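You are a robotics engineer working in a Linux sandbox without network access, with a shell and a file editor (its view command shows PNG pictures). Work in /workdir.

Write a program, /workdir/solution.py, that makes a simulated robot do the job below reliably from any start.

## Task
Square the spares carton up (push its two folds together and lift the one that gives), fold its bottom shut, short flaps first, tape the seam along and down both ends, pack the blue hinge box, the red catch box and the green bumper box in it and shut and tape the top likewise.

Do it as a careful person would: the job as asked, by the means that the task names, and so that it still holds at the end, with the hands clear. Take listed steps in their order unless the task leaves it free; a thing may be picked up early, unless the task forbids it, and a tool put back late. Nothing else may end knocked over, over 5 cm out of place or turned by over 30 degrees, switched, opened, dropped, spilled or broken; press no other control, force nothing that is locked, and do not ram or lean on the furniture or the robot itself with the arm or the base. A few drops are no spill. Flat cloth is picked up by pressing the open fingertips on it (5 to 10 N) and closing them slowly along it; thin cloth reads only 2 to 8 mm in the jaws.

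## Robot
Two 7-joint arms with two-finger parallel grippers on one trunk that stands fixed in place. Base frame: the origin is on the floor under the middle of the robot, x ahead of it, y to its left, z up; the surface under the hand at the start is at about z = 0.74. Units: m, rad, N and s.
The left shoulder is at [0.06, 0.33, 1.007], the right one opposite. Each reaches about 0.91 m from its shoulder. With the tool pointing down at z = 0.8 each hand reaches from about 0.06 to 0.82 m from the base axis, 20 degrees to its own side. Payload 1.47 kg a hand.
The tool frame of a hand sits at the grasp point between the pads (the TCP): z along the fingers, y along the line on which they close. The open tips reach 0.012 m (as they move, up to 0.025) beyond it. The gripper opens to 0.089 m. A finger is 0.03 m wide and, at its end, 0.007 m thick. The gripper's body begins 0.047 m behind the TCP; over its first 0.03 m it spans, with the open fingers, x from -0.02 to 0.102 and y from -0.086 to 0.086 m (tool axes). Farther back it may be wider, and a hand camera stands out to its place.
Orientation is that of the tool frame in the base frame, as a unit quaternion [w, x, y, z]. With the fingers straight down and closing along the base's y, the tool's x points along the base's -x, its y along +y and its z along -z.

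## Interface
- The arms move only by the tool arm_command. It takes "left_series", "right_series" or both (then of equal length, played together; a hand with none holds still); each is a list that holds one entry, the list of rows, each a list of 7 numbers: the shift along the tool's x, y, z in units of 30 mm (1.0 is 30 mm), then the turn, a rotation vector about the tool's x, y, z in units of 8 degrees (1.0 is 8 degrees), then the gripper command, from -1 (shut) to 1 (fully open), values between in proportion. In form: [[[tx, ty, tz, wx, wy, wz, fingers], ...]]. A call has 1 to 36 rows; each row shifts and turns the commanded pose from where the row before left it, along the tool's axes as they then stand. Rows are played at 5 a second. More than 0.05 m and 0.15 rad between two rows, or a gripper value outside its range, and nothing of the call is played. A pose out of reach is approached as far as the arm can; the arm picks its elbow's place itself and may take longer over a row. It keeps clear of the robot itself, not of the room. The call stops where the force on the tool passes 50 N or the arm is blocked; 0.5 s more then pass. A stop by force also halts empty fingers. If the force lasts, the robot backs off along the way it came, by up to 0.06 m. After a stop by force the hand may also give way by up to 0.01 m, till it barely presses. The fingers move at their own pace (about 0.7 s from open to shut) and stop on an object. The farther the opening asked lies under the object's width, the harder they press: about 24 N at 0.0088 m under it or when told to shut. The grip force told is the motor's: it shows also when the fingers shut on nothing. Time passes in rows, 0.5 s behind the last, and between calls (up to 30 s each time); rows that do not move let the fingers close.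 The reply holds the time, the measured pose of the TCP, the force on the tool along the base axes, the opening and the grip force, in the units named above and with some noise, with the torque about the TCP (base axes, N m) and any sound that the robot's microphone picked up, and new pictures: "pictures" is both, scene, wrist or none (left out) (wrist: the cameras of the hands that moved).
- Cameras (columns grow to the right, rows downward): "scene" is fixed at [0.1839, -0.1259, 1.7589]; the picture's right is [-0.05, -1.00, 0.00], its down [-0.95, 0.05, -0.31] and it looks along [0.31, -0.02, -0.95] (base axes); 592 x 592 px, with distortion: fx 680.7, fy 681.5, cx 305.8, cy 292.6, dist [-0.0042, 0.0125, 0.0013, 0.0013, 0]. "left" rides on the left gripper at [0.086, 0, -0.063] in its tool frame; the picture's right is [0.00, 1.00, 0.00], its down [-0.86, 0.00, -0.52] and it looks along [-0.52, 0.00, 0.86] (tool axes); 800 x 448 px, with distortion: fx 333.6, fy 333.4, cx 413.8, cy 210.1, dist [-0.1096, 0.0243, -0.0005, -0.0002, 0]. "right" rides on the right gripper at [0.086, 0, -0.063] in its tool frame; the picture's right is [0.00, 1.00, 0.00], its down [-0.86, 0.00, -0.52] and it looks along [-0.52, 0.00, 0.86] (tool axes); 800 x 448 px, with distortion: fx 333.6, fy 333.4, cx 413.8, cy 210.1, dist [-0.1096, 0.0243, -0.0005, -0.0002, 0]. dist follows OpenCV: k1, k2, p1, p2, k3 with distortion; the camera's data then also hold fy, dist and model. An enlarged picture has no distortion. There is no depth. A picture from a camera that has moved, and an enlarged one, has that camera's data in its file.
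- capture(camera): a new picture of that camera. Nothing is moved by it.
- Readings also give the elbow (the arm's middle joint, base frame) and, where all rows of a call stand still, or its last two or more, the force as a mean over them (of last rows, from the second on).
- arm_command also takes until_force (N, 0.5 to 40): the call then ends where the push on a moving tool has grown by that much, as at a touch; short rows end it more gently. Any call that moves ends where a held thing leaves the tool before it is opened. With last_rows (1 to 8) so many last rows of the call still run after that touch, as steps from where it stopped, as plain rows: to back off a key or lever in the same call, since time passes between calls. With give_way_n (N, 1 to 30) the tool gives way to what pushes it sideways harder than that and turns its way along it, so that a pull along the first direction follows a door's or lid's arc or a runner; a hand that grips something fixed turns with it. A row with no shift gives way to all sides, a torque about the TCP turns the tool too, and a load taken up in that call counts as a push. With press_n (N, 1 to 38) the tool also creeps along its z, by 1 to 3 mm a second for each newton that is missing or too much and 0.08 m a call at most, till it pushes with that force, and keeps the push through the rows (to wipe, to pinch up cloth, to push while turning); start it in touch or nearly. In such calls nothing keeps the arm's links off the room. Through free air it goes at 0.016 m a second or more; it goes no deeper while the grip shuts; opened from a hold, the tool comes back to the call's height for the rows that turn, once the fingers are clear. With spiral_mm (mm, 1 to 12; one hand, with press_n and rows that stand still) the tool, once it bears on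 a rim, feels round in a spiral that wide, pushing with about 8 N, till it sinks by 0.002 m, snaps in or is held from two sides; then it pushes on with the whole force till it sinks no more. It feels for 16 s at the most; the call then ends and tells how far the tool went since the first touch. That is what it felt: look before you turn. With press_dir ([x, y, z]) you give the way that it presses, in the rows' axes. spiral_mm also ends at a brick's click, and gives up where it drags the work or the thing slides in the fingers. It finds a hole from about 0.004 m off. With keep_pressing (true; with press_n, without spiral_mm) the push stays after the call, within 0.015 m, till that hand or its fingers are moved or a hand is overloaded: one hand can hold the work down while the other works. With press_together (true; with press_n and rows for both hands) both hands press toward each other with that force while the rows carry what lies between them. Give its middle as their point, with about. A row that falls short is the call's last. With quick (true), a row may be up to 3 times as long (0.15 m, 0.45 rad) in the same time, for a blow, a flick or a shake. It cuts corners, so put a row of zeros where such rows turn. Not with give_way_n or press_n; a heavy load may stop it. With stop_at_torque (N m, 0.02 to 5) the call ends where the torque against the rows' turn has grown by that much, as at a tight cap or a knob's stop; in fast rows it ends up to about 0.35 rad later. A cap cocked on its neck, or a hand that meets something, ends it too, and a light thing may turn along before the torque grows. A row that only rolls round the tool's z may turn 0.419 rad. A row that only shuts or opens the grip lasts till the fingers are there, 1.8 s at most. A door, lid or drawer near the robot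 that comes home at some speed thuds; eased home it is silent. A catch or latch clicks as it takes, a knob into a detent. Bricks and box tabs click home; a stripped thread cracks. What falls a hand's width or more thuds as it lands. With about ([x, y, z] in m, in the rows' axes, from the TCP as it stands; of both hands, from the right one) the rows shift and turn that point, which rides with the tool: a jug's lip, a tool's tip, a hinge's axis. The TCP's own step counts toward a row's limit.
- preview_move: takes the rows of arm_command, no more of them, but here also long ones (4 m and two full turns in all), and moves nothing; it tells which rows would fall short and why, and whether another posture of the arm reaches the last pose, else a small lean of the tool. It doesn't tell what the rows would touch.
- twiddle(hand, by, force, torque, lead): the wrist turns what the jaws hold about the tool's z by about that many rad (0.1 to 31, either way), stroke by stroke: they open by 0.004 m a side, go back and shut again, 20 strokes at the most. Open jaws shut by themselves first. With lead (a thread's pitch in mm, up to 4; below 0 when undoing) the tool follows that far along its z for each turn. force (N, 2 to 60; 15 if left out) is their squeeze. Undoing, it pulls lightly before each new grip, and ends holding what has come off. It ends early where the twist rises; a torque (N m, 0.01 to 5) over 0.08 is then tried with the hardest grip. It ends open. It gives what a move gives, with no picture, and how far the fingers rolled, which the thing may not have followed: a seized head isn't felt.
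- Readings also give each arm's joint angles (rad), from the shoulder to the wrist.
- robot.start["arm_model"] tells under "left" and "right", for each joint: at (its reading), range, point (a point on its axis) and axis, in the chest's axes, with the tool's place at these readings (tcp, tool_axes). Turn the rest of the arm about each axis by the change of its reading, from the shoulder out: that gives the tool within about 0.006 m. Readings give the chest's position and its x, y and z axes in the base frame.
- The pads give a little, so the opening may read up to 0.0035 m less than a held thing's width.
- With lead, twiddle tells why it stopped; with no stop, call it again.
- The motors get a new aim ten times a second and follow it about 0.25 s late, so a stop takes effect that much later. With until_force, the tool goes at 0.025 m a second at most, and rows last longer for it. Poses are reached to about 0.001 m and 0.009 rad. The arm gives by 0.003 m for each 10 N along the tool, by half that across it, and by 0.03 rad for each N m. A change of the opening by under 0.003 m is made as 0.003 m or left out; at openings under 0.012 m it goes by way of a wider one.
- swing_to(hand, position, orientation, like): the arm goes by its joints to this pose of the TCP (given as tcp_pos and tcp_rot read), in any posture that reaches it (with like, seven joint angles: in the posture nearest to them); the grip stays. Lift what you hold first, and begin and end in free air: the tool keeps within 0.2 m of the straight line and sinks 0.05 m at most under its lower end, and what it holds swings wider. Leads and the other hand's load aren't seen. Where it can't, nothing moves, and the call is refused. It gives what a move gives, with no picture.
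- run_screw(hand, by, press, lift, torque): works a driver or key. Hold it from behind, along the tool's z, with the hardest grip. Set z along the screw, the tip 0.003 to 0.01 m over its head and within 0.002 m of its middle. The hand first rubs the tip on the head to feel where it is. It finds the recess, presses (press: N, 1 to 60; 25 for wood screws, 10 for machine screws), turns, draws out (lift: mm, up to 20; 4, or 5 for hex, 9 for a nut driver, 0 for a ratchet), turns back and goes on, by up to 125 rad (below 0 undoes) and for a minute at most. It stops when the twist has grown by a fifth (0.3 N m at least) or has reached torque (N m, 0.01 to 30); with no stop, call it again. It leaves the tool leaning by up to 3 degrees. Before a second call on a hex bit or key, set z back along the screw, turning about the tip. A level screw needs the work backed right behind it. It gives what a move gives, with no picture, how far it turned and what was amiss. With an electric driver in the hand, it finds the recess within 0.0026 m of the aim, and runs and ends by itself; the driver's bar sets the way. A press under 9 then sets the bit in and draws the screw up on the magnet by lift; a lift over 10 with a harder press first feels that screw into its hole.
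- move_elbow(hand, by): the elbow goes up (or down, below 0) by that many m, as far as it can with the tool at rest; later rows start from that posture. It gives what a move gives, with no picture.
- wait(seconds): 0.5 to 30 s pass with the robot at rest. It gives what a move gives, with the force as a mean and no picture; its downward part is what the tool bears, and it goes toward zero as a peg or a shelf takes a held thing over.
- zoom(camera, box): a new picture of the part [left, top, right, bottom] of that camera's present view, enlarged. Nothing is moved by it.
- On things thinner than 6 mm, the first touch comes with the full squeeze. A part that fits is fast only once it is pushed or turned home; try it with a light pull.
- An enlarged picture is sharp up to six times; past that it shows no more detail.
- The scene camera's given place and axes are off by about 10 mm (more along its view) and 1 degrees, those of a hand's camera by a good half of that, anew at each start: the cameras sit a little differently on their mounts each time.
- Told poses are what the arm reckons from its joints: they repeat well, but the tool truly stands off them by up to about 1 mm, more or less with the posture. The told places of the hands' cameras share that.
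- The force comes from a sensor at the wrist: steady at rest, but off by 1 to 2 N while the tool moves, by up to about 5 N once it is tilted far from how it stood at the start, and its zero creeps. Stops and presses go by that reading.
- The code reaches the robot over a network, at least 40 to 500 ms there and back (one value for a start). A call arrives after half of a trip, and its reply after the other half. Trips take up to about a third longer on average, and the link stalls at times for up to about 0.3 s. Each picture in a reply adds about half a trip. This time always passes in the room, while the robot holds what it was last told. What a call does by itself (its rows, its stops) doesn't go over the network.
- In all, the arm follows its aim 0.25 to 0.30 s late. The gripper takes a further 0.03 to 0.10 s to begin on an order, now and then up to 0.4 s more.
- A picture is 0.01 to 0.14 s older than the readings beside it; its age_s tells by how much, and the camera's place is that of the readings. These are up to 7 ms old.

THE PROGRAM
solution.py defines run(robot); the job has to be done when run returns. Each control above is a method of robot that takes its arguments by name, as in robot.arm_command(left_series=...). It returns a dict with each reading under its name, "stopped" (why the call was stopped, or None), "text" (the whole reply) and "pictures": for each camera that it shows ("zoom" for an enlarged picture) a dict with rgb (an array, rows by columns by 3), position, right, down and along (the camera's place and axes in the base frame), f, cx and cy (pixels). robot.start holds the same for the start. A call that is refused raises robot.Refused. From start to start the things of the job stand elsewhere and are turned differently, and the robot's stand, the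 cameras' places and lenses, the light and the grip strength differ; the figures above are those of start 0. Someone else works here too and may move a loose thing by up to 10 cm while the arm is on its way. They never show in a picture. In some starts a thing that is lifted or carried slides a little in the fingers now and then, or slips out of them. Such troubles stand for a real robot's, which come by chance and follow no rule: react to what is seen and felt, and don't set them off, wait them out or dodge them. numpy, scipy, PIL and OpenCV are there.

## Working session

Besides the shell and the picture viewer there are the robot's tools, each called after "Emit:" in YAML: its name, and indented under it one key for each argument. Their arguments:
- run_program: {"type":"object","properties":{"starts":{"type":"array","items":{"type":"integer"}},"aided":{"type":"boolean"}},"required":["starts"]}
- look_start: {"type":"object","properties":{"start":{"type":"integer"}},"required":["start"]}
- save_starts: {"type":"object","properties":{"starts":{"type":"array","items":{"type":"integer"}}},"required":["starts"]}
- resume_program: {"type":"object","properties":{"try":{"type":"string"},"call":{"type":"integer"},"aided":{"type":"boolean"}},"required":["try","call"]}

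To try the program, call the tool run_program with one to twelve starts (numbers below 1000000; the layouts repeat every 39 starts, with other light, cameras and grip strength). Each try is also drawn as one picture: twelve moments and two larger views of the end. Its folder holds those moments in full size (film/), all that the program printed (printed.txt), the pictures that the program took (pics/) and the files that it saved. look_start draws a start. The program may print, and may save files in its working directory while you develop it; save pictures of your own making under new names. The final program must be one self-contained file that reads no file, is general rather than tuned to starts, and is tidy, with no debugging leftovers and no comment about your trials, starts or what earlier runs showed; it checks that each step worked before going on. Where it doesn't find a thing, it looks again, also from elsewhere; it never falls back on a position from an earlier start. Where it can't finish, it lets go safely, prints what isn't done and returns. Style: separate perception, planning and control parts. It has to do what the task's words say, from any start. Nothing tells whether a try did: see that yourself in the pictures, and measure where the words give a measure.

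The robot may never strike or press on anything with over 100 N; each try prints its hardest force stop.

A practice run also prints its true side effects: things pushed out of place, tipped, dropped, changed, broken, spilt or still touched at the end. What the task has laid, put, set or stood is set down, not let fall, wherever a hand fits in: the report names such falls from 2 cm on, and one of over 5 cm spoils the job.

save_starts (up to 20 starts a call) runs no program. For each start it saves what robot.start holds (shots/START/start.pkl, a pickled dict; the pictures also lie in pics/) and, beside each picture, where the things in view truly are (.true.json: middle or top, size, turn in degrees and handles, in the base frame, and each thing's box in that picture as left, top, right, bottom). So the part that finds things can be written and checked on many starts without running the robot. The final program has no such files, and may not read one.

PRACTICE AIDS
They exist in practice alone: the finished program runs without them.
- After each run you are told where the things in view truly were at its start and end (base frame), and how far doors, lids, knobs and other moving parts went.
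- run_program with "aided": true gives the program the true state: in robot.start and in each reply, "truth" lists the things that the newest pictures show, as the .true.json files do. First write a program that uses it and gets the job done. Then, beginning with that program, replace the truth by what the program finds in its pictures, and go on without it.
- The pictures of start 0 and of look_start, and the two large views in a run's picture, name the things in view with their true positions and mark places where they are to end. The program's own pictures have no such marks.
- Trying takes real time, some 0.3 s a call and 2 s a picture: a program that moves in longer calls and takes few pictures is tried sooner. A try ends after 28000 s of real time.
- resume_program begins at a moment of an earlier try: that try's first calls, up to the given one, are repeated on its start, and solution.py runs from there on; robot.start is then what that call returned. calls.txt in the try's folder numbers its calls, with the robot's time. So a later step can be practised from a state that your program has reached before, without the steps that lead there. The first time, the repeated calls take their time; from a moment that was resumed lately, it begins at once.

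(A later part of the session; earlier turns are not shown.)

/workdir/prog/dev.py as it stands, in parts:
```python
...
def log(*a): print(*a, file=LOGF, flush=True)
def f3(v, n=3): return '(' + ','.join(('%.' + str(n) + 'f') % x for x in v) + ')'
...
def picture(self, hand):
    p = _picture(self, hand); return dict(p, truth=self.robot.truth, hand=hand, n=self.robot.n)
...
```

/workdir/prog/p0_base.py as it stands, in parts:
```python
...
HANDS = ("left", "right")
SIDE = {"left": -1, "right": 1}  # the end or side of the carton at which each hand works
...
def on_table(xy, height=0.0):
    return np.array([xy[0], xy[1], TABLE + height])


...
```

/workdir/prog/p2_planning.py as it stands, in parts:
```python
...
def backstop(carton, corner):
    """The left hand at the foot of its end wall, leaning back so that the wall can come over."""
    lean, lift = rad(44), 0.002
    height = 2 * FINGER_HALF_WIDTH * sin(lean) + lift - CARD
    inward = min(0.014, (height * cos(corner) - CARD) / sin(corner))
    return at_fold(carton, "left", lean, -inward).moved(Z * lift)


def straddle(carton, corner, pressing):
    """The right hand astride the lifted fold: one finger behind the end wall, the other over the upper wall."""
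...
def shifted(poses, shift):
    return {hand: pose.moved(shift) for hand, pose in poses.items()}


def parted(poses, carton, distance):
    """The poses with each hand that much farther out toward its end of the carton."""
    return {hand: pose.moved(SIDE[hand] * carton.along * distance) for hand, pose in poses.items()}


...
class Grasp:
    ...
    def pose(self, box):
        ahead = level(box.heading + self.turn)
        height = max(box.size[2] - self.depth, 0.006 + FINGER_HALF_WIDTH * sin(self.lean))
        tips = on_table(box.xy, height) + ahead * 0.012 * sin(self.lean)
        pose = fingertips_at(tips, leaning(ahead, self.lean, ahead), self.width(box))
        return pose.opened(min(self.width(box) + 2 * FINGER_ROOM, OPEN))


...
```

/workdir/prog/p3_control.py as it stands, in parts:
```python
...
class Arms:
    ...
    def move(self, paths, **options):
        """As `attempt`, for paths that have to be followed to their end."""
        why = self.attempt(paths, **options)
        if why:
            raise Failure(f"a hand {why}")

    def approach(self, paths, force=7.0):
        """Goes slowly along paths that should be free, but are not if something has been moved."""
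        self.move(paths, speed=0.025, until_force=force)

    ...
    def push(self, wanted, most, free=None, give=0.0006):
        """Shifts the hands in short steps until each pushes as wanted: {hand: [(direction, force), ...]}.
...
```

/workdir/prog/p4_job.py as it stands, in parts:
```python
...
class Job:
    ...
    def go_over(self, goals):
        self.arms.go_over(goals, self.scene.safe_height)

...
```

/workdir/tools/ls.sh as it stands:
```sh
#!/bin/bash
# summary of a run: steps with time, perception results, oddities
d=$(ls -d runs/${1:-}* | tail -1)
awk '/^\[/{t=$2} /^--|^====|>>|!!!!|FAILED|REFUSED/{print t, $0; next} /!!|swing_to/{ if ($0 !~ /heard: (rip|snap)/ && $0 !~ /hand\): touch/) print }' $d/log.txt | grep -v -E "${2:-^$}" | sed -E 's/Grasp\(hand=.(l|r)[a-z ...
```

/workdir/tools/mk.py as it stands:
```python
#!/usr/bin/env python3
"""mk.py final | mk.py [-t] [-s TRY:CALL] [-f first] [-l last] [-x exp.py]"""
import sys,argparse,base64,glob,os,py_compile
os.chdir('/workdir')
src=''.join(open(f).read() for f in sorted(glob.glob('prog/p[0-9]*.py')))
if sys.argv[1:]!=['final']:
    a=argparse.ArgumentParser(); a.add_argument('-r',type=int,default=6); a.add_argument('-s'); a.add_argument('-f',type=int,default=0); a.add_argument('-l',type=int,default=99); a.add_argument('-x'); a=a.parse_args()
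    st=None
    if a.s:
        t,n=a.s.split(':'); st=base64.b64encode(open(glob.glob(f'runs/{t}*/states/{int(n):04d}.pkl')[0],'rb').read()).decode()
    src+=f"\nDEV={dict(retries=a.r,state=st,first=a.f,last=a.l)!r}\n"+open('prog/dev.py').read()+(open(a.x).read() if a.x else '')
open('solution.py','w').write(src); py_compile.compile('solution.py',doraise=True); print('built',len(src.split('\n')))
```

Emit:
run_program:
  starts: [78,87,95,97]
  aided: true

```text
start 78: the program ran to its end; ended at 298 s after 136 calls; force stops 0; side effects: none; picture: runs/065_start78/film.png
truly, at the start (base frame, m): blue hinge box middle [0.481, 0.006, 0.758], turned -152.0 degrees; spares carton inside top [0.468, -0.13, 0.813], turned 161.0 degrees; red catch box middle [0.578, 0.165, 0.759], turned 147.0 degrees; green bumper box middle [0.65, -0.047, 0.754], turned 19.0 degrees; spares carton left wall middle [0.482, -0.182, 0.748], turned to 2.0 degrees (shut 90.0, open 0.0); spares carton left top flap middle [0.456, -0.26, 0.748], turned to 0.0 degrees (shut 90.0, open 0.0); spares carton front top flap middle [0.426, -0.254, 0.742], turned to 0.0 degrees (shut 90.0, open 0.0); spares carton back wall middle [0.321, -0.127, 0.751], turned to 178.0 degrees (shut 90.0, open 0.0); spares carton back top flap middle [0.293, -0.209, 0.751], turned to 0.0 degrees (shut 90.0, open 0.0); spares carton back bottom flap middle [0.349, -0.046, 0.751], turned to 0.0 degrees (shut 90.0, open 0.0); spares carton left bottom flap middle [0.509, -0.104, 0.748], turned to 0.0 degrees (shut 90.0, open 0.0); spares carton front bottom flap middle [0.481, -0.091, 0.742], turned to 0.0 degrees (shut 90.0, open 0.0)
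truly, at the end (base frame, m): spares carton middle [0.521, -0.02, 0.742], turned -110.0 degrees; blue hinge box middle [0.48, 0.309, 0.758], turned -170.0 degrees; red catch box middle [0.599, 0.31, 0.759], turned -170.0 degrees; green bumper box middle [0.687, 0.228, 0.754], turned 100.0 degrees; spares carton back top flap middle [0.601, -0.052, 0.885], turned to 0.5 degrees (shut 90.0, open 0.0); spares carton back wall middle [0.52, -0.023, 0.885], turned to 91.5 degrees (shut 90.0, open 0.0); spares carton back bottom flap middle [0.439, 0.007, 0.885], turned to 0.4 degrees (shut 90.0, open 0.0); spares carton right top flap middle [0.563, -0.145, 0.813], turned to -0.1 degrees (shut 90.0, open 0.0); spares carton left wall middle [0.555, 0.074, 0.814], turned to 88.5 degrees (shut 90.0, open 0.0); spares carton left bottom flap middle [0.478, 0.102, 0.814], turned to 0.3 degrees (shut 90.0, open 0.0); spares carton left top flap middle [0.633, 0.046, 0.814], turned to 0.0 degrees (shut 90.0, open 0.0); spares carton right wall middle [0.485, -0.117, 0.814], turned to 88.5 degrees (shut 90.0, open 0.0); spares carton right bottom flap middle [0.408, -0.089, 0.813], turned to -0.0 degrees (shut 90.0, open 0.0); leaflet middle [0.842, -0.264, 0.873], turned -79.0 degrees; spares carton front top flap middle [0.602, -0.049, 0.742], turned to 0.1 degrees (shut 90.0, open 0.0); spares carton front bottom flap middle [0.44, 0.01, 0.742], turned to 0.1 degrees (shut 90.0, open 0.0)
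truly, parts that move: spares carton left wall turns from 90 (shut) to 0 (open) degrees: 2 at the start, 2 to 135 on the way, 88.5 at the end; spares carton left top flap turns from 90 (shut) to 0 (open) degrees: 0 at the start, 0 to 0 on the way, 0 at the end; spares carton front top flap turns from 90 (shut) to 0 (open) degrees: 0 at the start, 0 to 0.1 on the way, 0.1 at the end; spares carton back wall turns from 90 (shut) to 0 (open) degrees: 178 at the start, 45 to 178 on the way, 91.5 at the end; spares carton back top flap turns from 90 (shut) to 0 (open) degrees: 0 at the start, 0 to 0.7 on the way, 0.5 at the end; spares carton back bottom flap turns from 90 (shut) to 0 (open) degrees: 0 at the start, 0 to 0.6 on the way, 0.4 at the end; spares carton left bottom flap turns from 90 (shut) to 0 (open) degrees: 0 at the start, 0 to 0.5 on the way, 0.3 at the end; spares carton front bottom flap turns from 90 (shut) to 0 (open) degrees: 0 at the start, -0.1 to 0.1 on the way, 0.1 at the end
finished @136

start 87: the program ran to its end; ended at 247 s after 116 calls; force stops 0; side effects: none; picture: runs/065_start87/film.png
truly, at the start (base frame, m): spares carton middle [0.493, -0.142, 0.742], turned -103.0 degrees; blue hinge box middle [0.655, -0.009, 0.758], turned 171.0 degrees; spares carton inside top [0.449, -0.133, 0.813], turned -103.0 degrees; red catch box middle [0.554, 0.225, 0.759], turned 161.0 degrees; green bumper box middle [0.719, -0.149, 0.754], turned -158.0 degrees; spares carton back bottom flap middle [0.378, -0.26, 0.751], turned to 0.0 degrees (shut 90.0, open 0.0); spares carton left bottom flap middle [0.419, -0.095, 0.748], turned to 0.0 degrees (shut 90.0, open 0.0); spares carton back wall middle [0.462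, -0.279, 0.751], turned to 178.0 degrees (shut 90.0, open 0.0); spares carton left wall middle [0.5, -0.113, 0.748], turned to 2.0 degrees (shut 90.0, open 0.0); spares carton front bottom flap middle [0.409, -0.123, 0.742], turned to 0.0 degrees (shut 90.0, open 0.0); spares carton back top flap middle [0.546, -0.298, 0.751], turned to 0.0 degrees (shut 90.0, open 0.0); spares carton left top flap middle [0.58, -0.131, 0.748], turned to 0.0 degrees (shut 90.0, open 0.0); spares carton front top flap middle [0.577, -0.161, 0.742], turned to 0.0 degrees (shut 90.0, open 0.0); red tape gun middle [0.519, -0.529, 0.769], turned 12.0 degrees
truly, at the end (base frame, m): spares carton middle [0.524, -0.037, 0.742], turned -108.0 degrees; blue hinge box middle [0.677, 0.309, 0.758], turned -169.0 degrees; red catch box middle [0.557, 0.309, 0.759], turned -170.0 degrees; green bumper box middle [0.39, 0.31, 0.754], turned -170.0 degrees; spares carton back top flap middle [0.605, -0.068, 0.885], turned to 0.0 degrees (shut 90.0, open 0.0); spares carton back wall middle [0.523, -0.042, 0.885], turned to 92.2 degrees (shut 90.0, open 0.0); spares carton back bottom flap middle [0.441, -0.015, 0.885], turned to 0.0 degrees (shut 90.0, open 0.0); spares carton right top flap middle [0.57, -0.161, 0.813], turned to 0.0 degrees (shut 90.0, open 0.0); spares carton left wall middle [0.555, 0.058, 0.814], turned to 87.8 degrees (shut 90.0, open 0.0); spares carton left bottom flap middle [0.476, 0.083, 0.814], turned to 0.3 degrees (shut 90.0, open 0.0); spares carton left top flap middle [0.633, 0.032, 0.814], turned to 0.0 degrees (shut 90.0, open 0.0); spares carton right wall middle [0.492, -0.136, 0.814], turned to 87.8 degrees (shut 90.0, open 0.0); spares carton right bottom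 flap middle [0.413, -0.11, 0.813], turned to 0.0 degrees (shut 90.0, open 0.0); spares carton front top flap middle [0.606, -0.063, 0.742], turned to 0.1 degrees (shut 90.0, open 0.0); spares carton front bottom flap middle [0.442, -0.01, 0.742], turned to 0.1 degrees (shut 90.0, open 0.0); leaflet middle [0.906, -0.177, 0.873], turned -90.0 degrees
truly, parts that move: spares carton back bottom flap turns from 90 (shut) to 0 (open) degrees: 0 at the start, 0 to 0 on the way, 0 at the end; spares carton left bottom flap turns from 90 (shut) to 0 (open) degrees: 0 at the start, 0 to 0.4 on the way, 0.3 at the end; spares carton back wall turns from 90 (shut) to 0 (open) degrees: 178 at the start, 45 to 178 on the way, 92.2 at the end; spares carton left wall turns from 90 (shut) to 0 (open) degrees: 2 at the start, 2 to 135 on the way, 87.8 at the end; spares carton front bottom flap turns from 90 (shut) to 0 (open) degrees: 0 at the start, 0 to 0.1 on the way, 0.1 at the end; spares carton back top flap turns from 90 (shut) to 0 (open) degrees: 0 at the start, 0 to 0 on the way, 0 at the end; spares carton left top flap turns from 90 (shut) to 0 (open) degrees: 0 at the start, 0 to 0 on the way, 0 at the end; spares carton front top flap turns from 90 (shut) to 0 (open) degrees: 0 at the start, 0 to 0.1 on the way, 0.1 at the end
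finished @116

start 95: the program ran to its end; ended at 382 s after 153 calls; force stops 0; side effects: none; picture: runs/065_start95/film.png
truly, at the start (base frame, m): blue hinge box middle [0.616, 0.102, 0.758], turned -114.0 degrees; spares carton inside top [0.655, -0.148, 0.813], turned 161.0 degrees; red catch box middle [0.765, 0.075, 0.759], turned 128.0 degrees; green bumper box middle [0.83, -0.125, 0.754], turned 106.0 degrees; spares carton back top flap middle [0.48, -0.225, 0.751], turned to 0.0 degrees (shut 90.0, open 0.0); spares carton front top flap middle [0.612, -0.271, 0.742], turned to 0.0 degrees (shut 90.0, open 0.0); spares carton left top flap middle [0.642, -0.277, 0.748], turned to 0.0 degrees (shut 90.0, open 0.0); spares carton back wall middle [0.508, -0.144, 0.751], turned to 178.0 degrees (shut 90.0, open 0.0); spares carton back bottom flap middle [0.537, -0.062, 0.751], turned to 0.0 degrees (shut 90.0, open 0.0); spares carton right bottom flap middle [0.507, -0.056, 0.744], turned to -0.0 degrees (shut 90.0, open 0.0); spares carton left wall middle [0.669, -0.2, 0.748], turned to 2.0 degrees (shut 90.0, open 0.0); spares carton front bottom flap middle [0.669, -0.108, 0.742], turned to 0.0 degrees (shut 90.0, open 0.0); spares carton left bottom flap middle [0.696, -0.122, 0.748], turned to 0.0 degrees (shut 90.0, open 0.0)
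truly, at the end (base frame, m): spares carton middle [0.518, -0.023, 0.742], turned -109.0 degrees; blue hinge box middle [0.616, 0.309, 0.758], turned -170.0 degrees; red catch box middle [0.495, 0.31, 0.759], turned -170.0 degrees; green bumper box middle [0.393, 0.251, 0.754], turned 100.0 degrees; spares carton back top flap middle [0.599, -0.055, 0.885], turned to 0.5 degrees (shut 90.0, open 0.0); spares carton back wall middle [0.517, -0.027, 0.885], turned to 91.4 degrees (shut 90.0, open 0.0); spares carton back bottom flap middle [0.436, 0.002, 0.885], turned to 0.4 degrees (shut 90.0, open 0.0); spares carton right top flap middle [0.562, -0.149, 0.813], turned to -0.1 degrees (shut 90.0, open 0.0); spares carton left wall middle [0.552, 0.071, 0.814], turned to 88.6 degrees (shut 90.0, open 0.0); spares carton left bottom flap middle [0.474, 0.098, 0.814], turned to 0.3 degrees (shut 90.0, open 0.0); spares carton left top flap middle [0.63, 0.044, 0.814], turned to 0.0 degrees (shut 90.0, open 0.0); spares carton right wall middle [0.484, -0.121, 0.814], turned to 88.6 degrees (shut 90.0, open 0.0); spares carton right bottom flap middle [0.406, -0.094, 0.813], turned to 0.0 degrees (shut 90.0, open 0.0); spares carton front top flap middle [0.6, -0.052, 0.742], turned to 0.1 degrees (shut 90.0, open 0.0); spares carton front bottom flap middle [0.437, 0.005, 0.742], turned to 0.1 degrees (shut 90.0, open 0.0)
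truly, parts that move: spares carton back top flap turns from 90 (shut) to 0 (open) degrees: 0 at the start, 0 to 0.7 on the way, 0.5 at the end; spares carton front top flap turns from 90 (shut) to 0 (open) degrees: 0 at the start, 0 to 0.1 on the way, 0.1 at the end; spares carton left top flap turns from 90 (shut) to 0 (open) degrees: 0 at the start, 0 to 0 on the way, 0 at the end; spares carton back wall turns from 90 (shut) to 0 (open) degrees: 178 at the start, 45 to 178 on the way, 91.4 at the end; spares carton back bottom flap turns from 90 (shut) to 0 (open) degrees: 0 at the start, 0 to 0.6 on the way, 0.4 at the end; spares carton right bottom flap turns from 90 (shut) to 0 (open) degrees: -0 at the start, -0.1 to -0 on the way, 0 at the end; spares carton left wall turns from 90 (shut) to 0 (open) degrees: 2 at the start, 2 to 135 on the way, 88.6 at the end; spares carton front bottom flap turns from 90 (shut) to 0 (open) degrees: 0 at the start, -0.1 to 0.1 on the way, 0.1 at the end
finished @153

start 97: the program ran to its end; ended at 438 s after 233 calls; force stops 0; side effects: none; picture: runs/065_start97/film.png
truly, at the start (base frame, m): spares carton middle [0.545, -0.115, 0.742], turned -34.0 degrees; blue hinge box middle [0.546, 0.154, 0.758], turned -118.0 degrees; spares carton inside top [0.52, -0.151, 0.813], turned -34.0 degrees; red catch box middle [0.798, -0.006, 0.759], turned -126.0 degrees; green bumper box middle [0.606, 0.307, 0.754], turned -145.0 degrees; spares carton left bottom flap middle [0.473, -0.166, 0.748], turned to 0.0 degrees (shut 90.0, open 0.0); spares carton front bottom flap middle [0.496, -0.186, 0.742], turned to 0.0 degrees (shut 90.0, open 0.0); spares carton left wall middle [0.52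, -0.098, 0.748], turned to 2.0 degrees (shut 90.0, open 0.0); spares carton left top flap middle [0.566, -0.029, 0.748], turned to 0.0 degrees (shut 90.0, open 0.0); spares carton back bottom flap middle [0.612, -0.265, 0.751], turned to 0.0 degrees (shut 90.0, open 0.0); spares carton front top flap middle [0.593, -0.043, 0.742], turned to 0.0 degrees (shut 90.0, open 0.0); spares carton back wall middle [0.66, -0.193, 0.751], turned to 178.0 degrees (shut 90.0, open 0.0); spares carton back top flap middle [0.709, -0.122, 0.751], turned to 0.0 degrees (shut 90.0, open 0.0); spares carton right top flap middle [0.732, -0.142, 0.744], turned to -0.0 degrees (shut 90.0, open 0.0)
truly, at the end (base frame, m): spares carton middle [0.527, -0.037, 0.742], turned -109.0 degrees; blue hinge box middle [0.468, 0.339, 0.758], turned -180.0 degrees; red catch box middle [0.388, 0.23, 0.759], turned -80.0 degrees; green bumper box middle [0.6, 0.315, 0.754], turned -163.0 degrees; spares carton back bottom flap middle [0.443, -0.017, 0.885], turned to 0.4 degrees (shut 90.0, open 0.0); spares carton left bottom flap middle [0.481, 0.082, 0.814], turned to 0.3 degrees (shut 90.0, open 0.0); spares carton back wall middle [0.524, -0.045, 0.885], turned to 93.3 degrees (shut 90.0, open 0.0); spares carton left wall middle [0.559, 0.055, 0.814], turned to 86.7 degrees (shut 90.0, open 0.0); spares carton right wall middle [0.492, -0.137, 0.813], turned to 86.7 degrees (shut 90.0, open 0.0); spares carton right bottom flap middle [0.414, -0.11, 0.813], turned to -0.0 degrees (shut 90.0, open 0.0); spares carton right top flap middle [0.57, -0.164, 0.813], turned to -0.0 degrees (shut 90.0, open 0.0); spares carton back top flap middle [0.606, -0.073, 0.885], turned to 0.0 degrees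 (shut 90.0, open 0.0); spares carton left top flap middle [0.637, 0.028, 0.814], turned to 0.2 degrees (shut 90.0, open 0.0); spares carton front bottom flap middle [0.445, -0.009, 0.742], turned to 0.1 degrees (shut 90.0, open 0.0)
truly, parts that move: spares carton left bottom flap turns from 90 (shut) to 0 (open) degrees: 0 at the start, 0 to 0.3 on the way, 0.3 at the end; spares carton front bottom flap turns from 90 (shut) to 0 (open) degrees: 0 at the start, 0 to 0.2 on the way, 0.1 at the end; spares carton left wall turns from 90 (shut) to 0 (open) degrees: 2 at the start, 2 to 135 on the way, 86.7 at the end; spares carton left top flap turns from 90 (shut) to 0 (open) degrees: 0 at the start, 0 to 0.5 on the way, 0.2 at the end; spares carton back bottom flap turns from 90 (shut) to 0 (open) degrees: 0 at the start, 0 to 0.7 on the way, 0.4 at the end; spares carton front top flap turns from 90 (shut) to 0 (open) degrees: 0 at the start, -0.1 to 0.2 on the way, 0.2 at the end; spares carton back wall turns from 90 (shut) to 0 (open) degrees: 178 at the start, 45 to 178 on the way, 93.3 at the end; spares carton back top flap turns from 90 (shut) to 0 (open) degrees: 0 at the start, 0 to 0 on the way, 0 at the end
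retry @217 the carton did not come square | square_carton
finished @233
```

```bash
cd /workdir; tools/ls.sh 065_start97 | head -120
```

```text
 ==== step 0 finding the things @0
[1] 4s swing_to |l F(-0.2,0.1,0.0) lq(0.13,-0.17,0.19,1.98,-0.18,0.82,0.41) el(0.06,0.32,1.30)
[3] 9s swing_to |r F(0.2,0.0,0.1) rq(0.00,-0.26,0.00,2.08,-0.00,0.78,0.00) el(0.04,-0.33,1.30)
22s   >> find_flat_carton[6] lying (0.5442,-0.1141) h-34.3 a2.1 (-0,0,0,-0,-0,0,-0,0) s=0.95 ERR (-0.5,0.1) h-0.1 a-0.2 true(0,-0,0,0) 12.1s
22s   >> find_gun[6] gun (0.6206,-0.5428,0.7690) h-11.6 s=0.81 ERR (-0.4,1.2) h-1.6  4.4s
22s   >> find_box[6] blue (0.5459,0.1555) h61.1 s=0.93 ERR (-0.1,1.5) h-0.9 0.4s
22s   >> find_box[6] red (0.7979,-0.0065) h54.8 s=0.89 ERR (-0.1,-0.5) h0.8 0.3s
22s   >> find_box[6] green (0.6066,0.3082) h35.1 s=0.49 ERR (0.6,1.2) h0.1 0.4s
45s   >> find_box[2] green (0.6067,0.3072) h35.6 s=0.42 ERR (0.7,0.2) h0.6 0.3s
47s   >> find_box[2] green (0.6066,0.3087) h35.2 s=0.58 ERR (0.6,1.7) h0.2 0.3s
47s ==== step 1 squaring the carton @18
47s -- square_carton @18
47s -- park_boxes @18
47s -- park_box blue @18
47s -- pick_box blue Grasp(hand='left', turn=0.0, lean=0.174, depth=0.024) @18
60s   >> find_box_again[1] blue (0.5462,0.1553) h61.5 s=0.75 ERR (0.2,1.3) h-0.5 0.0s
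64s   >> find_box_again[1] blue (0.5450,0.1558) h60.2 s=0.74 ERR (-1.0,1.8) h-1.8 0.0s
68s -- put_box left pose (0.4783,0.3097,0.7737) z(0.171,0.030,-0.985) @27
80s   >> find_box_again[1] blue (0.4802,0.3111) h10.8 s=0.84 ERR (0.2,1.1) h0.8 0.0s
80s -- park_box red @34
80s -- pick_box red Grasp(hand='left', turn=-1.57, lean=0.698, depth=0.024) @34
94s   >> find_box_again[1] red (0.8000,-0.0067) h53.9 s=0.92 ERR (2.0,-0.7) h-0.1 0.0s
98s   >> find_box_again[1] red (0.8001,-0.0070) h53.6 s=0.56 ERR (2.1,-1.0) h-0.4 0.0s
101s -- put_box left pose (0.6871,0.2095,0.7686) z(0.633,0.112,-0.766) @43
113s   >> find_box_again[1] red (0.6891,0.2101) h100.6 s=0.93 ERR (1.1,2.1) h0.6 0.0s
113s -- slide_carton lying (0.4802,-0.0297) h-71.6 a2.0 (0,0,0,0,0,0,0,0) @50
134s   >> find_carton[2] lying (0.4790,-0.0390) h-71.2 a2.2 (0,-0,-0,0,-0,0,1,0) s=0.91 ERR (-0.6,-0.1) h-0.1 a-0.1 true(0,-0,0,0) 0.2s
134s -- park_boxes @63
134s -- slide_carton lying (0.5250,-0.0300) h-109.0 a2.0 (0,0,0,0,0,0,0,0) @63
[75] 159s swing_to |r F(0.3,0.2,0.0) rq(-0.02,0.25,0.14,1.55,0.10,1.40,1.14) el(0.18,-0.33,1.28)
160s   >> find_carton[2] lying (0.5241,-0.0401) h-108.9 a2.4 (-1,0,1,-0,-0,0,1,0) s=0.92 ERR (-0.9,-0.4) h-0.1 a0.1 true(0,-0,0,0) 0.2s
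160s -- park_boxes @78
160s -- park_boxes @78
160s -- lift_fold @78
197s   >> find_carton[2] lying (0.5231,-0.0411) h-108.9 a24.9 (-1,-0,0,0,-0,-0,1,0) s=0.90 ERR (-0.0,-0.9) h-0.0 a0.0 true(0,-0,0,0) 0.3s
197s -- park_boxes @100
197s -- bend_past_square @100
[108] 216s x6 |l F(-1.2,-0.2,-0.6) e(56,-1,-35) !! stopped in row 3 (left hand): the held thing left the tool
232s   >> find_carton[2] lying (0.5733,0.1067) h-109.4 a22.9 (-1,-0,0,0,-0,0,1,-0) s=0.95 ERR (-0.4,-0.8) h0.0 a-0.2 true(0,-0,0,0) 1.8s
232s -- park_boxes @116
232s -- park_box red @116
232s -- pull_box red @116
243s   >> find_box_again[1] red (0.6959,0.2234) h99.8 s=0.00 ERR (1.9,-0.6) h-0.2 0.0s
243s   >> find_box[1] red (0.6959,0.2235) h99.9 s=0.76 ERR (1.9,-0.5) h-0.1 0.3s
255s   >> find_box_again[1] red (0.6959,0.2235) h100.0 s=0.00 ERR (147.9,-24.5) h-0.0 0.0s
255s   >> find_box[1] red (0.5495,0.2483) h100.5 s=0.74 ERR (1.5,0.3) h0.5 0.3s
255s -- park_box red @127
255s -- pull_box red @127
255s   >> find_box_again[1] red (0.5495,0.2485) h100.7 s=0.78 ERR (1.5,0.5) h0.7 0.0s
269s   >> find_box_again[1] red (0.5494,0.2484) h100.8 s=0.00 ERR (146.4,-23.6) h6.8 0.0s
269s   >> find_box[1] red (0.4045,0.2733) h93.8 s=0.87 ERR (1.5,1.3) h-0.2 0.3s
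269s -- slide_carton lying (0.5250,-0.0300) h-109.0 a2.0 (0,0,0,0,0,0,0,0) @135
[147] 296s swing_to |r F(-0.6,0.1,0.0) rq(-0.01,0.26,0.13,1.47,0.10,1.47,1.16) el(0.19,-0.32,1.28)
297s   >> find_carton[2] lying (0.5080,-0.0365) h-101.3 a5.0 (-1,-0,1,0,-0,-0,1,0) s=0.94 ERR (-0.4,-0.6) h0.0 a0.3 true(0,-0,0,0) 0.3s
297s -- park_boxes @150
297s -- slide_carton lying (0.5250,-0.0300) h-109.0 a2.0 (0,0,0,0,0,0,0,0) @150
315s   >> find_carton[2] lying (0.5261,-0.0326) h-109.0 a4.6 (-1,0,1,0,-0,0,1,1) s=0.94 ERR (-0.7,-0.7) h0.1 a0.2 true(0,-0,0,0) 0.2s
315s -- park_boxes @162
315s -- park_boxes @162
315s -- park_box red @162
315s -- pick_box red Grasp(hand='left', turn=-1.57, lean=0.174, depth=0.024) @162
326s   >> find_box_again[1] red (0.4045,0.2734) h93.1 s=0.91 ERR (1.5,1.4) h-0.9 0.0s
330s   >> find_box_again[1] red (0.4044,0.2736) h93.5 s=0.82 ERR (1.4,1.6) h-0.5 0.0s
333s -- put_box left pose (0.3892,0.2299,0.7703) z(0.171,0.030,-0.985) @171
344s   >> find_box_again[1] red (0.3891,0.2312) h100.0 s=0.83 ERR (1.1,1.2) h0.0 0.0s
344s -- lift_fold @178
384s   >> find_carton[2] lying (0.5260,-0.0352) h-109.1 a18.6 (-1,-0,1,0,-0,-0,1,1) s=0.89 ERR (-0.3,-0.8) h0.1 a0.3 true(0,-0,0,0) 0.3s
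384s -- park_boxes @201
384s -- bend_past_square @201
421s   >> find_carton[2] lying (0.5261,-0.0367) h-109.1 a86.8 (-2,0,1,0,-0,1,1,1) s=0.93 ERR (-0.3,-0.8) h0.0 a-0.1 true(0,-0,0,0) 0.2s
421s !!!! RETRY Failure('the carton did not come square') square_carton
421s -- let_go @218
424s   >> find_carton[2] lying (0.5260,-0.0365) h-109.1 a86.8 (-2,0,1,0,-0,1,1,1) s=0.94 ERR (-0.5,-0.9) h0.0 a-0.1 true(0,-0,0,0) 0.2s
429s   >> find_box[4] blue (0.4670,0.3438) h0.5 s=0.68 ERR (-1.0,4.8) h0.5 0.3s
429s   >> find_box[4] red (0.3872,0.2316) h99.6 s=0.75 ERR (-0.8,1.6) h-0.4 0.4s
429s   >> find_box[4] green (0.6002,0.3055) h8.4 s=0.26 ERR (0.2,-9.5) h-8.6 0.3s
432s   >> find_box[2] green (0.6041,0.3073) h32.4 ON SIDE s=0.21 ERR (4.1,-7.7) h15.4 0.2s
434s   >> find_box[2] green (0.6024,0.3040) h11.8 s=0.31 ERR (2.4,-11.0) h-5.2 0.3s
438s   >> find_box[2] green (0.6018,0.3173) h17.9 s=0.61 ERR (1.8,2.3) h0.9 0.3s
438s -- square_carton @233
```

View /workdir/runs/065_start97/film.png

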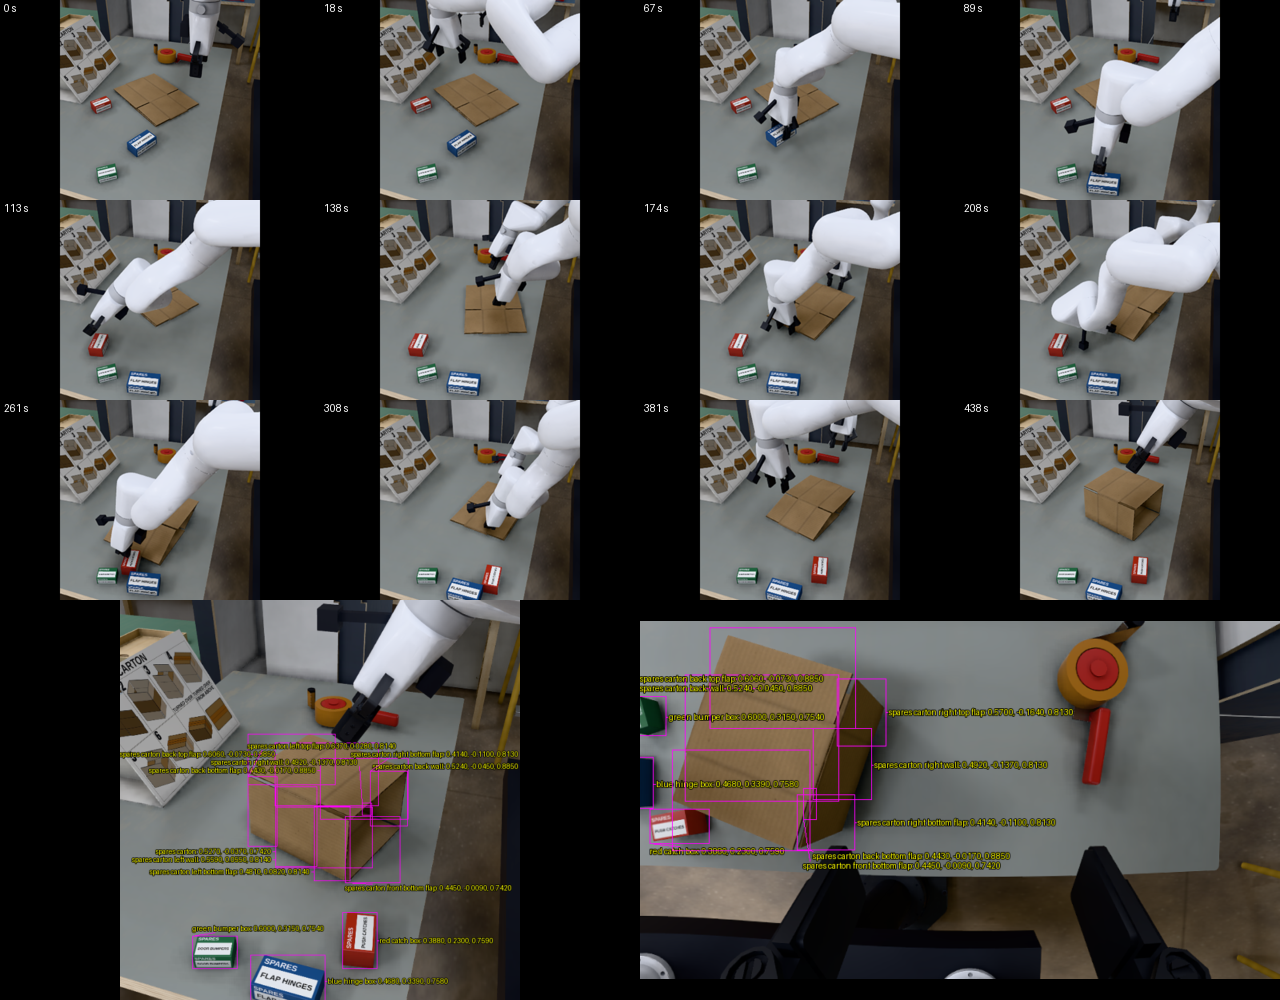

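```bash
cd /workdir; awk '/bend_past_square @100/,/park_boxes @116/' runs/065_start97/log.txt | cut -c1-220; echo; awk '/bend_past_square @201/,/RETRY/' runs/065_start97/log.txt | cut -c1-220; for s in 78 87 95; do echo == $s; awk '/bend_past_square @/,/FINISHED/' runs/065_start$s/log.txt | cut -c1-200 | head -14; done
```

```text
-- bend_past_square @100
[101] 201s x10 |l F(-0.1,-0.6,0.0) |r F(0.2,0.3,0.1)
[102] 203s x9 |l F(-0.4,-0.6,0.1) |r F(-0.1,0.1,0.3)
[103] 206s x12 |l F(-0.1,-0.3,0.3) e(0,-0,-2) |r F(0.4,0.1,0.4)
[104] 207s x2 |l F(-0.4,-0.6,0.2) |r F(1.0,0.0,0.5)
[105] 208s x2 |l F(-2.8,-0.5,0.6) |r F(3.5,0.0,0.9)
[106] 214s x25 |l F(-14.9,-0.3,5.7) e(-14,3,3) r(0.6,0.4,0.9) g51.6 |r F(14.8,-0.6,11.5) e(5,4,7) g90.0
[107] 215s x3 |l F(-14.6,0.2,5.3) g51.6 |r F(18.3,-2.4,17.2) e(5,5,11) r(0.2,1.6,0.1) g90.0
[108] 216s x6 |l F(-1.2,-0.2,-0.6) e(56,-1,-35) !! stopped in row 3 (left hand): the held thing left the tool
[109] 218s x4 |l F(-0.2,-0.5,0.2)
[110] 220s x9 |r F(0.9,0.1,0.2) g66.0
[111] 224s wait
[112] 227s x15 |r F(0.3,-0.1,-0.1)
[113] 229s x4 |l F(-0.1,-0.8,0.4) |r F(0.0,0.0,0.3)
[114] 232s x10 |l F(-0.1,0.1,-0.1) |r F(0.1,0.3,-0.1)
  >> find_carton[2] lying (0.5733,0.1067) h-109.4 a22.9 (-1,-0,0,0,-0,0,1,-0) s=0.95 ERR (-0.4,-0.8) h0.0 a-0.2 true(0,-0,0,0) 1.8s
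-- park_boxes @116

-- bend_past_square @201
[202] 388s x10 |l F(0.0,0.0,0.8) |r F(-0.2,0.3,0.1)
[203] 390s x9 |l F(-0.3,-0.3,0.2) |r F(0.1,0.6,0.4)
[204] 393s x12 |l F(-0.4,-0.6,0.6) |r F(0.2,0.5,0.4)
[205] 394s x2 |l F(-0.4,-0.4,0.9) |r F(0.5,0.7,0.3)
[206] 395s x2 |l F(-0.1,-0.6,0.9) |r F(0.5,0.7,0.1)
[207] 396s x2 |l F(-2.7,-0.6,1.2) e(-2,-1,0) |r F(2.7,0.1,0.3)
[208] 403s x30 |l F(-2.7,-0.3,0.9) |r F(1.8,0.1,0.8)
[209] 404s x3 |r F(0.3,-1.6,5.0) e(-1,-0,3)
[210] 406s x6 |l F(-0.5,-0.1,0.4) |r F(0.2,-1.3,4.9)
[211] 409s x9 |r F(1.1,-0.9,5.6) e(0,0,3)
[212] 412s wait |r F(0.8,-0.7,5.5)
[213] 416s x15 |r F(0.1,0.0,1.6)
[214] 417s x4 |l F(-0.3,-0.3,0.2) e(-0,-2,-0) |r F(-0.3,0.2,0.1)
[215] 421s x12 |l F(0.4,-0.1,0.2) |r F(0.3,0.2,0.0)
  >> find_carton[2] lying (0.5261,-0.0367) h-109.1 a86.8 (-2,0,1,0,-0,1,1,1) s=0.93 ERR (-0.3,-0.8) h0.0 a-0.1 true(0,-0,0,0) 0.2s
!!!! RETRY Failure('the carton did not come square') square_carton
== 78
-- bend_past_square @112
[113] 252s x10 |l F(-0.1,-0.3,0.1) |r F(0.5,1.6,-0.2)
[114] 254s x9 |l F(0.1,0.0,-0.1) |r F(0.6,1.5,-0.1)
[115] 258s x12 |l F(0.1,-0.2,0.1) |r F(0.6,1.7,-0.3)
[116] 259s x2 |l F(0.2,-0.0,0.1) |r F(0.6,1.9,-0.3)
[117] 260s x2 |l F(0.2,0.2,-0.1) |r F(0.7,1.9,-0.3)
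[118] 262s x2 |l F(-0.3,0.1,-0.1) |r F(0.5,1.8,-0.3)
[119] 263s x2 |l F(-1.8,0.1,0.1) |r F(1.6,1.7,-0.2)
[120] 264s x2 |l F(-1.7,0.2,0.5) |r F(1.9,1.8,-0.3)
[121] 266s x2 |l F(-1.9,0.2,0.4) |r F(1.8,1.6,-0.3)
[122] 267s x2 |l F(-2.4,-1.1,2.2) e(-2,-1,0) |r F(1.8,1.5,-0.1)
[123] 268s x2 |l F(-2.1,-0.0,2.2) e(-1,-1,-0) |r F(1.2,1.5,0.0)
[124] 269s x2 |l F(-2.1,-0.0,2.2) |r F(1.4,2.0,-0.3)
[125] 271s x2 |l F(-2.4,-0.2,2.3) |r F(1.8,1.6,-0.3)
== 87
-- bend_past_square @101
[102] 215s x10 |l F(-0.0,-0.3,0.2) |r F(0.1,-0.6,0.0)
[103] 217s x9 |l F(-0.2,-0.4,0.1) |r F(0.2,-0.8,0.3) e(-1,1,0)
[104] 220s x12 |l F(-0.0,-0.2,-0.1) |r F(0.3,-0.9,0.2)
[105] 221s x2 |l F(-0.9,0.0,0.5) |r F(0.1,-0.4,0.0)
[106] 222s x2 |l F(-2.5,-0.8,0.7) |r F(2.6,-0.3,0.4)
[107] 228s x25 |l F(-1.2,-0.2,-1.3) |r F(1.4,-1.2,2.0) e(-1,0,2)
[108] 230s x3 |r F(0.5,-0.6,3.6) e(-1,0,3)
[109] 231s x6 |l F(-0.2,-0.4,-0.1)
[110] 234s x9 |r F(-0.2,-0.3,2.8) e(-1,1,3)
[111] 238s wait
[112] 241s x15 |r F(-0.3,-0.9,0.3) e(-1,-0,1)
[113] 243s x4 |l F(-0.3,-0.5,-0.4) e(-1,0,-1) |r F(-0.0,-0.9,0.1)
[114] 246s x10 |l F(0.2,-0.2,0.1) |r F(-0.4,-1.0,0.3) e(-1,-1,1)
== 95
-- bend_past_square @129
[130] 331s x10 |l F(1.6,-0.1,0.2) |r F(0.2,0.1,-0.1)
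[131] 334s x9 |l F(1.2,0.1,0.1) |r F(0.1,0.0,0.0)
[132] 337s x12 |l F(0.9,0.3,0.4) |r F(0.1,-0.1,0.2)
[133] 338s x2 |l F(0.6,0.2,0.8) |r F(0.2,-0.0,0.0)
[134] 340s x2 |l F(0.9,0.2,0.7) |r F(0.2,-0.0,0.0)
[135] 342s x2 |l F(0.8,0.4,0.6) |r F(0.3,0.0,-0.1)
[136] 343s x2 |l F(0.7,0.1,0.6) |r F(0.3,0.1,0.0)
[137] 344s x2 |l F(0.3,-0.1,0.8) |r F(0.9,0.2,0.0)
[138] 346s x2 |l F(-2.0,-0.7,2.5) e(-1,1,-0) |r F(1.9,0.0,0.2)
[139] 348s x2 |l F(-1.9,-0.7,2.3) e(-1,1,-0) |r F(1.7,-0.1,0.3)
[140] 349s x2 |l F(-1.9,-0.4,2.4) |r F(1.9,-0.2,0.4)
[141] 350s x2 |l F(-1.4,-0.1,1.2) |r F(1.7,0.2,0.3)
[142] 352s x2 |l F(-1.1,-0.2,1.2) |r F(1.9,-0.1,0.1)
```

```bash
cd /workdir; cat > exp/bend.py <<'EOF'
def experiment(job):
    arms, carton = job.arms, job.carton
    def poses(corner):
        return {"left": backstop(carton, corner), "right": straddle(carton, corner, -0.005)}
    apart = parted(poses(carton.corner), carton, 0.008)
    job.go_over(apart)
    arms.move(shifted(apart, Z * 0.05), speed=0.1)
    arms.approach(apart)
    arms.push({hand: [(-SIDE[hand] * carton.along, 3.0)] for hand in HANDS}, most=0.025)
    seated = sum(arms.aim[hand].p - pose.p for hand, pose in poses(carton.corner).items()) / 2
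    log('seated', [f3(np.c_[carton.along, carton.across, Z].T @ (arms.aim[hand].p - pose.p) * 1000, 1) for hand, pose in poses(carton.corner).items()])
    carton = replace(carton, xy=carton.xy + seated[:2])
    def tr():
        r = arms.robot.capture(camera='scene')
        log('   ', [(t['name'][14:], f3(np.c_[carton.along, carton.across, Z].T @ (np.array(t['centre']) - on_table(carton.xy))), round(t.get('now', -1)), round(t.get('tilt', -1))) for t in r['truth'] if t['name'].endswith(('wall', 'carton'))])
    tr(); arms.picture('right')
    for corner in np.linspace(carton.corner + rad(5), rad(108), 12)[:7]:
        log('corner', round(math.degrees(corner)))
        arms.move(poses(corner), speed=0.045, hold=0); tr()
EOF
python3 tools/mk.py -r 3 -s 065_start97:100 -x exp/bend.py
```

```text
built 2184
```

Emit:
resume_program:
  try: "065_start97"
  call: 100
  aided: true

```text
start 97: the program ran to its end; ended at 217 s after 22 calls; force stops 0; side effects: spares carton right is still touched; spares carton back is still touched; spares carton left is still touched; picture: runs/066_start97/film.png
truly, at the start (base frame, m): spares carton middle [0.545, -0.115, 0.742], turned -34.0 degrees; blue hinge box middle [0.546, 0.154, 0.758], turned -118.0 degrees; spares carton inside top [0.52, -0.151, 0.813], turned -34.0 degrees; red catch box middle [0.798, -0.006, 0.759], turned -126.0 degrees; green bumper box middle [0.606, 0.307, 0.754], turned -145.0 degrees; spares carton left bottom flap middle [0.473, -0.166, 0.748], turned to 0.0 degrees (shut 90.0, open 0.0); spares carton front bottom flap middle [0.496, -0.186, 0.742], turned to 0.0 degrees (shut 90.0, open 0.0); spares carton left wall middle [0.52, -0.098, 0.748], turned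 to 2.0 degrees (shut 90.0, open 0.0); spares carton left top flap middle [0.566, -0.029, 0.748], turned to 0.0 degrees (shut 90.0, open 0.0); spares carton back bottom flap middle [0.612, -0.265, 0.751], turned to 0.0 degrees (shut 90.0, open 0.0); spares carton front top flap middle [0.593, -0.043, 0.742], turned to 0.0 degrees (shut 90.0, open 0.0); spares carton back wall middle [0.66, -0.193, 0.751], turned to 178.0 degrees (shut 90.0, open 0.0); spares carton back top flap middle [0.709, -0.122, 0.751], turned to 0.0 degrees (shut 90.0, open 0.0); spares carton right top flap middle [0.732, -0.142, 0.744], turned to -0.0 degrees (shut 90.0, open 0.0)
truly, at the end (base frame, m): spares carton middle [0.526, -0.037, 0.751], turned -109.0 degrees; blue hinge box middle [0.48, 0.31, 0.758], turned -170.0 degrees; spares carton inside top [0.486, -0.016, 0.823], turned -109.0 degrees; red catch box middle [0.688, 0.208, 0.759], turned -80.0 degrees; green bumper box middle [0.606, 0.307, 0.754], turned -145.0 degrees; spares carton left wall middle [0.549, 0.033, 0.808], turned to 61.0 degrees (shut 90.0, open 0.0); spares carton right wall middle [0.484, -0.159, 0.826], turned to 61.0 degrees (shut 90.0, open 0.0); spares carton back wall middle [0.508, -0.089, 0.883], turned to 119.1 degrees (shut 90.0, open 0.0); spares carton left top flap middle [0.627, 0.006, 0.808], turned to 0.3 degrees (shut 90.0, open 0.0); spares carton left bottom flap middle [0.471, 0.06, 0.808], turned to 0.0 degrees (shut 90.0, open 0.0); spares carton right bottom flap middle [0.406, -0.132, 0.826], turned to 0.0 degrees (shut 90.0, open 0.0); spares carton right top flap middle [0.562, -0.185, 0.826], turned to -0.0 degrees (shut 90.0, open 0.0); spares carton back bottom flap middle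 [0.426, -0.061, 0.883], turned to 0.4 degrees (shut 90.0, open 0.0); spares carton back top flap middle [0.589, -0.117, 0.883], turned to 0.0 degrees (shut 90.0, open 0.0); spares carton front top flap middle [0.607, -0.065, 0.751], turned to 0.2 degrees (shut 90.0, open 0.0); spares carton front bottom flap middle [0.444, -0.009, 0.751], turned to 0.1 degrees (shut 90.0, open 0.0)
truly, parts that move: spares carton left bottom flap turns from 90 (shut) to 0 (open) degrees: 0 at the start, 0 to 0 on the way, 0 at the end; spares carton front bottom flap turns from 90 (shut) to 0 (open) degrees: 0 at the start, 0 to 0.1 on the way, 0.1 at the end; spares carton left wall turns from 90 (shut) to 0 (open) degrees: 2 at the start, 2 to 68.6 on the way, 61 at the end; spares carton left top flap turns from 90 (shut) to 0 (open) degrees: 0 at the start, 0 to 0.5 on the way, 0.3 at the end; spares carton back bottom flap turns from 90 (shut) to 0 (open) degrees: 0 at the start, 0 to 0.7 on the way, 0.4 at the end; spares carton front top flap turns from 90 (shut) to 0 (open) degrees: 0 at the start, -0.1 to 0.2 on the way, 0.2 at the end; spares carton back wall turns from 90 (shut) to 0 (open) degrees: 178 at the start, 111.4 to 178 on the way, 119.1 at the end; spares carton back top flap turns from 90 (shut) to 0 (open) degrees: 0 at the start, 0 to 0 on the way, 0 at the end
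finished @122
```

```bash
cd /workdir; cut -c1-260 runs/066*/log.txt; ls runs/066*/pics
```

```text
[101] 200s x10 |l F(-0.3,-0.3,-0.1) |r F(0.1,0.3,0.2)
[102] 203s x9 |l F(-0.2,-0.5,-0.1) |r F(-0.2,0.2,0.3)
[103] 206s x12 |l F(-0.3,-0.3,0.2) |r F(0.3,-0.1,0.5)
[104] 207s x2 |l F(-0.4,-0.4,0.1) |r F(0.6,0.0,0.3)
[105] 208s x2 |l F(-2.2,-0.1,0.5) |r F(2.8,-0.3,0.8)
[106] 209s x2 |l F(-3.0,-0.8,1.4) |r F(2.8,-0.3,0.8)
seated ['(-3.8,0.0,0.0)', '(4.6,0.0,0.0)']
    [('', '(-0.008,0.000,0.002)', -1, 0), ('right wall', '(0.159,0.001,0.024)', 18, -1), ('left wall', '(-0.043,0.000,0.027)', 18, -1), ('back wall', '(0.124,0.000,0.049)', 162, -1)]
corner 30
[109] 210s x2 |l F(-7.4,-1.5,2.5) e(-6,0,1) |r F(10.1,0.3,3.3) e(4,1,1) g66.8
    [('', '(-0.009,0.001,0.002)', -1, 0), ('right wall', '(0.155,0.002,0.030)', 23, -1), ('left wall', '(-0.046,0.001,0.033)', 23, -1), ('back wall', '(0.119,0.002,0.061)', 157, -1)]
corner 37
[111] 211s x2 |l F(-8.5,-0.6,2.0) e(-7,1,1) |r F(12.3,-0.4,5.6) e(5,2,2) r(0.1,-0.9,-0.0) g67.2
    [('', '(-0.009,0.001,0.002)', -1, 0), ('left wall', '(-0.050,0.001,0.041)', 31, -1), ('right wall', '(0.151,0.001,0.038)', 31, -1), ('back wall', '(0.111,0.001,0.077)', 149, -1)]
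corner 44
[113] 213s x2 |l F(-3.3,-0.5,3.9) e(-1,1,2) |r F(1.9,-0.2,0.4)
    [('', '(-0.005,0.001,0.002)', -1, 0), ('left wall', '(-0.055,0.001,0.053)', 43, -1), ('right wall', '(0.148,0.001,0.050)', 43, -1), ('back wall', '(0.098,0.001,0.101)', 137, -1)]
corner 51
[115] 214s x2 |l F(-3.2,-1.8,6.8) e(-1,1,3) |r F(3.6,0.5,0.6) e(1,0,-0)
    [('', '(-0.005,0.000,0.002)', -1, 0), ('left wall', '(-0.061,0.000,0.058)', 49, -1), ('right wall', '(0.143,0.001,0.056)', 49, -1), ('back wall', '(0.087,0.001,0.112)', 131, -1)]
corner 58
[117] 215s x2 |l F(-4.0,-1.4,7.5) e(-1,1,4) |r F(3.9,0.3,0.8)
    [('', '(-0.005,0.000,0.003)', -1, 1), ('left wall', '(-0.068,0.001,0.063)', 56, -1), ('right wall', '(0.136,0.001,0.064)', 56, -1), ('back wall', '(0.072,0.001,0.123)', 124, -1)]
corner 65
[119] 216s x2 |l F(-3.2,-0.2,5.3) e(-1,1,3) |r F(3.1,0.1,0.7)
    [('', '(-0.005,0.001,0.010)', -1, 5), ('left wall', '(-0.073,0.001,0.066)', 56, -1), ('right wall', '(0.130,0.001,0.081)', 56, -1), ('back wall', '(0.062,0.001,0.136)', 124, -1)]
corner 72
[121] 217s x2 |l F(-3.1,0.0,5.4) e(-1,1,2) |r F(4.6,0.1,2.1) e(1,0,1) g66.5
    [('', '(-0.005,0.001,0.011)', -1, 5), ('left wall', '(-0.079,0.001,0.068)', 61, -1), ('right wall', '(0.124,0.001,0.086)', 61, -1), ('back wall', '(0.050,0.001,0.143)', 119, -1)]
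FINISHED
end @122 cpu 1
124_right.json
124_right.png
132_scene.json
132_scene.png
133_right.json
133_right.png
135_scene.json
135_scene.png
137_scene.json
137_scene.png
139_scene.json
139_scene.png
141_scene.json
141_scene.png
143_scene.json
143_scene.png
145_scene.json
145_scene.png
147_scene.json
147_scene.png
```

```bash
cd /workdir; cat > exp/bend.py <<'EOF'
def experiment(job):
    arms, carton = job.arms, job.carton
    def poses(corner):
        return {"left": backstop(carton, corner), "right": straddle(carton, corner, -0.005)}
    def tr():
        r = arms.robot.capture(camera='scene')
        log('   ', [(t['name'][14:], f3(np.c_[carton.along, carton.across, Z].T @ (np.array(t['centre']) - on_table(carton.xy))), round(t.get('now', -1), 1), round(t.get('tilt', -1))) for t in r['truth'] if t['name'].endswith(('right wall', 'carton'))])
    apart = parted(poses(carton.corner), carton, 0.008)
    tr()
    job.go_over(apart); tr()
    arms.move(shifted(apart, Z * 0.05), speed=0.1); tr()
    arms.approach(apart); tr(); arms.picture('right'); arms.picture('left')
    for k in range(4):
        arms.move(parted(dict(arms.aim), carton, -0.002), speed=0.03); tr()
    arms.picture('right'); arms.picture('left')
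EOF
python3 tools/mk.py -r 3 -s 065_start97:100 -x exp/bend.py
```

```text
built 2180
```

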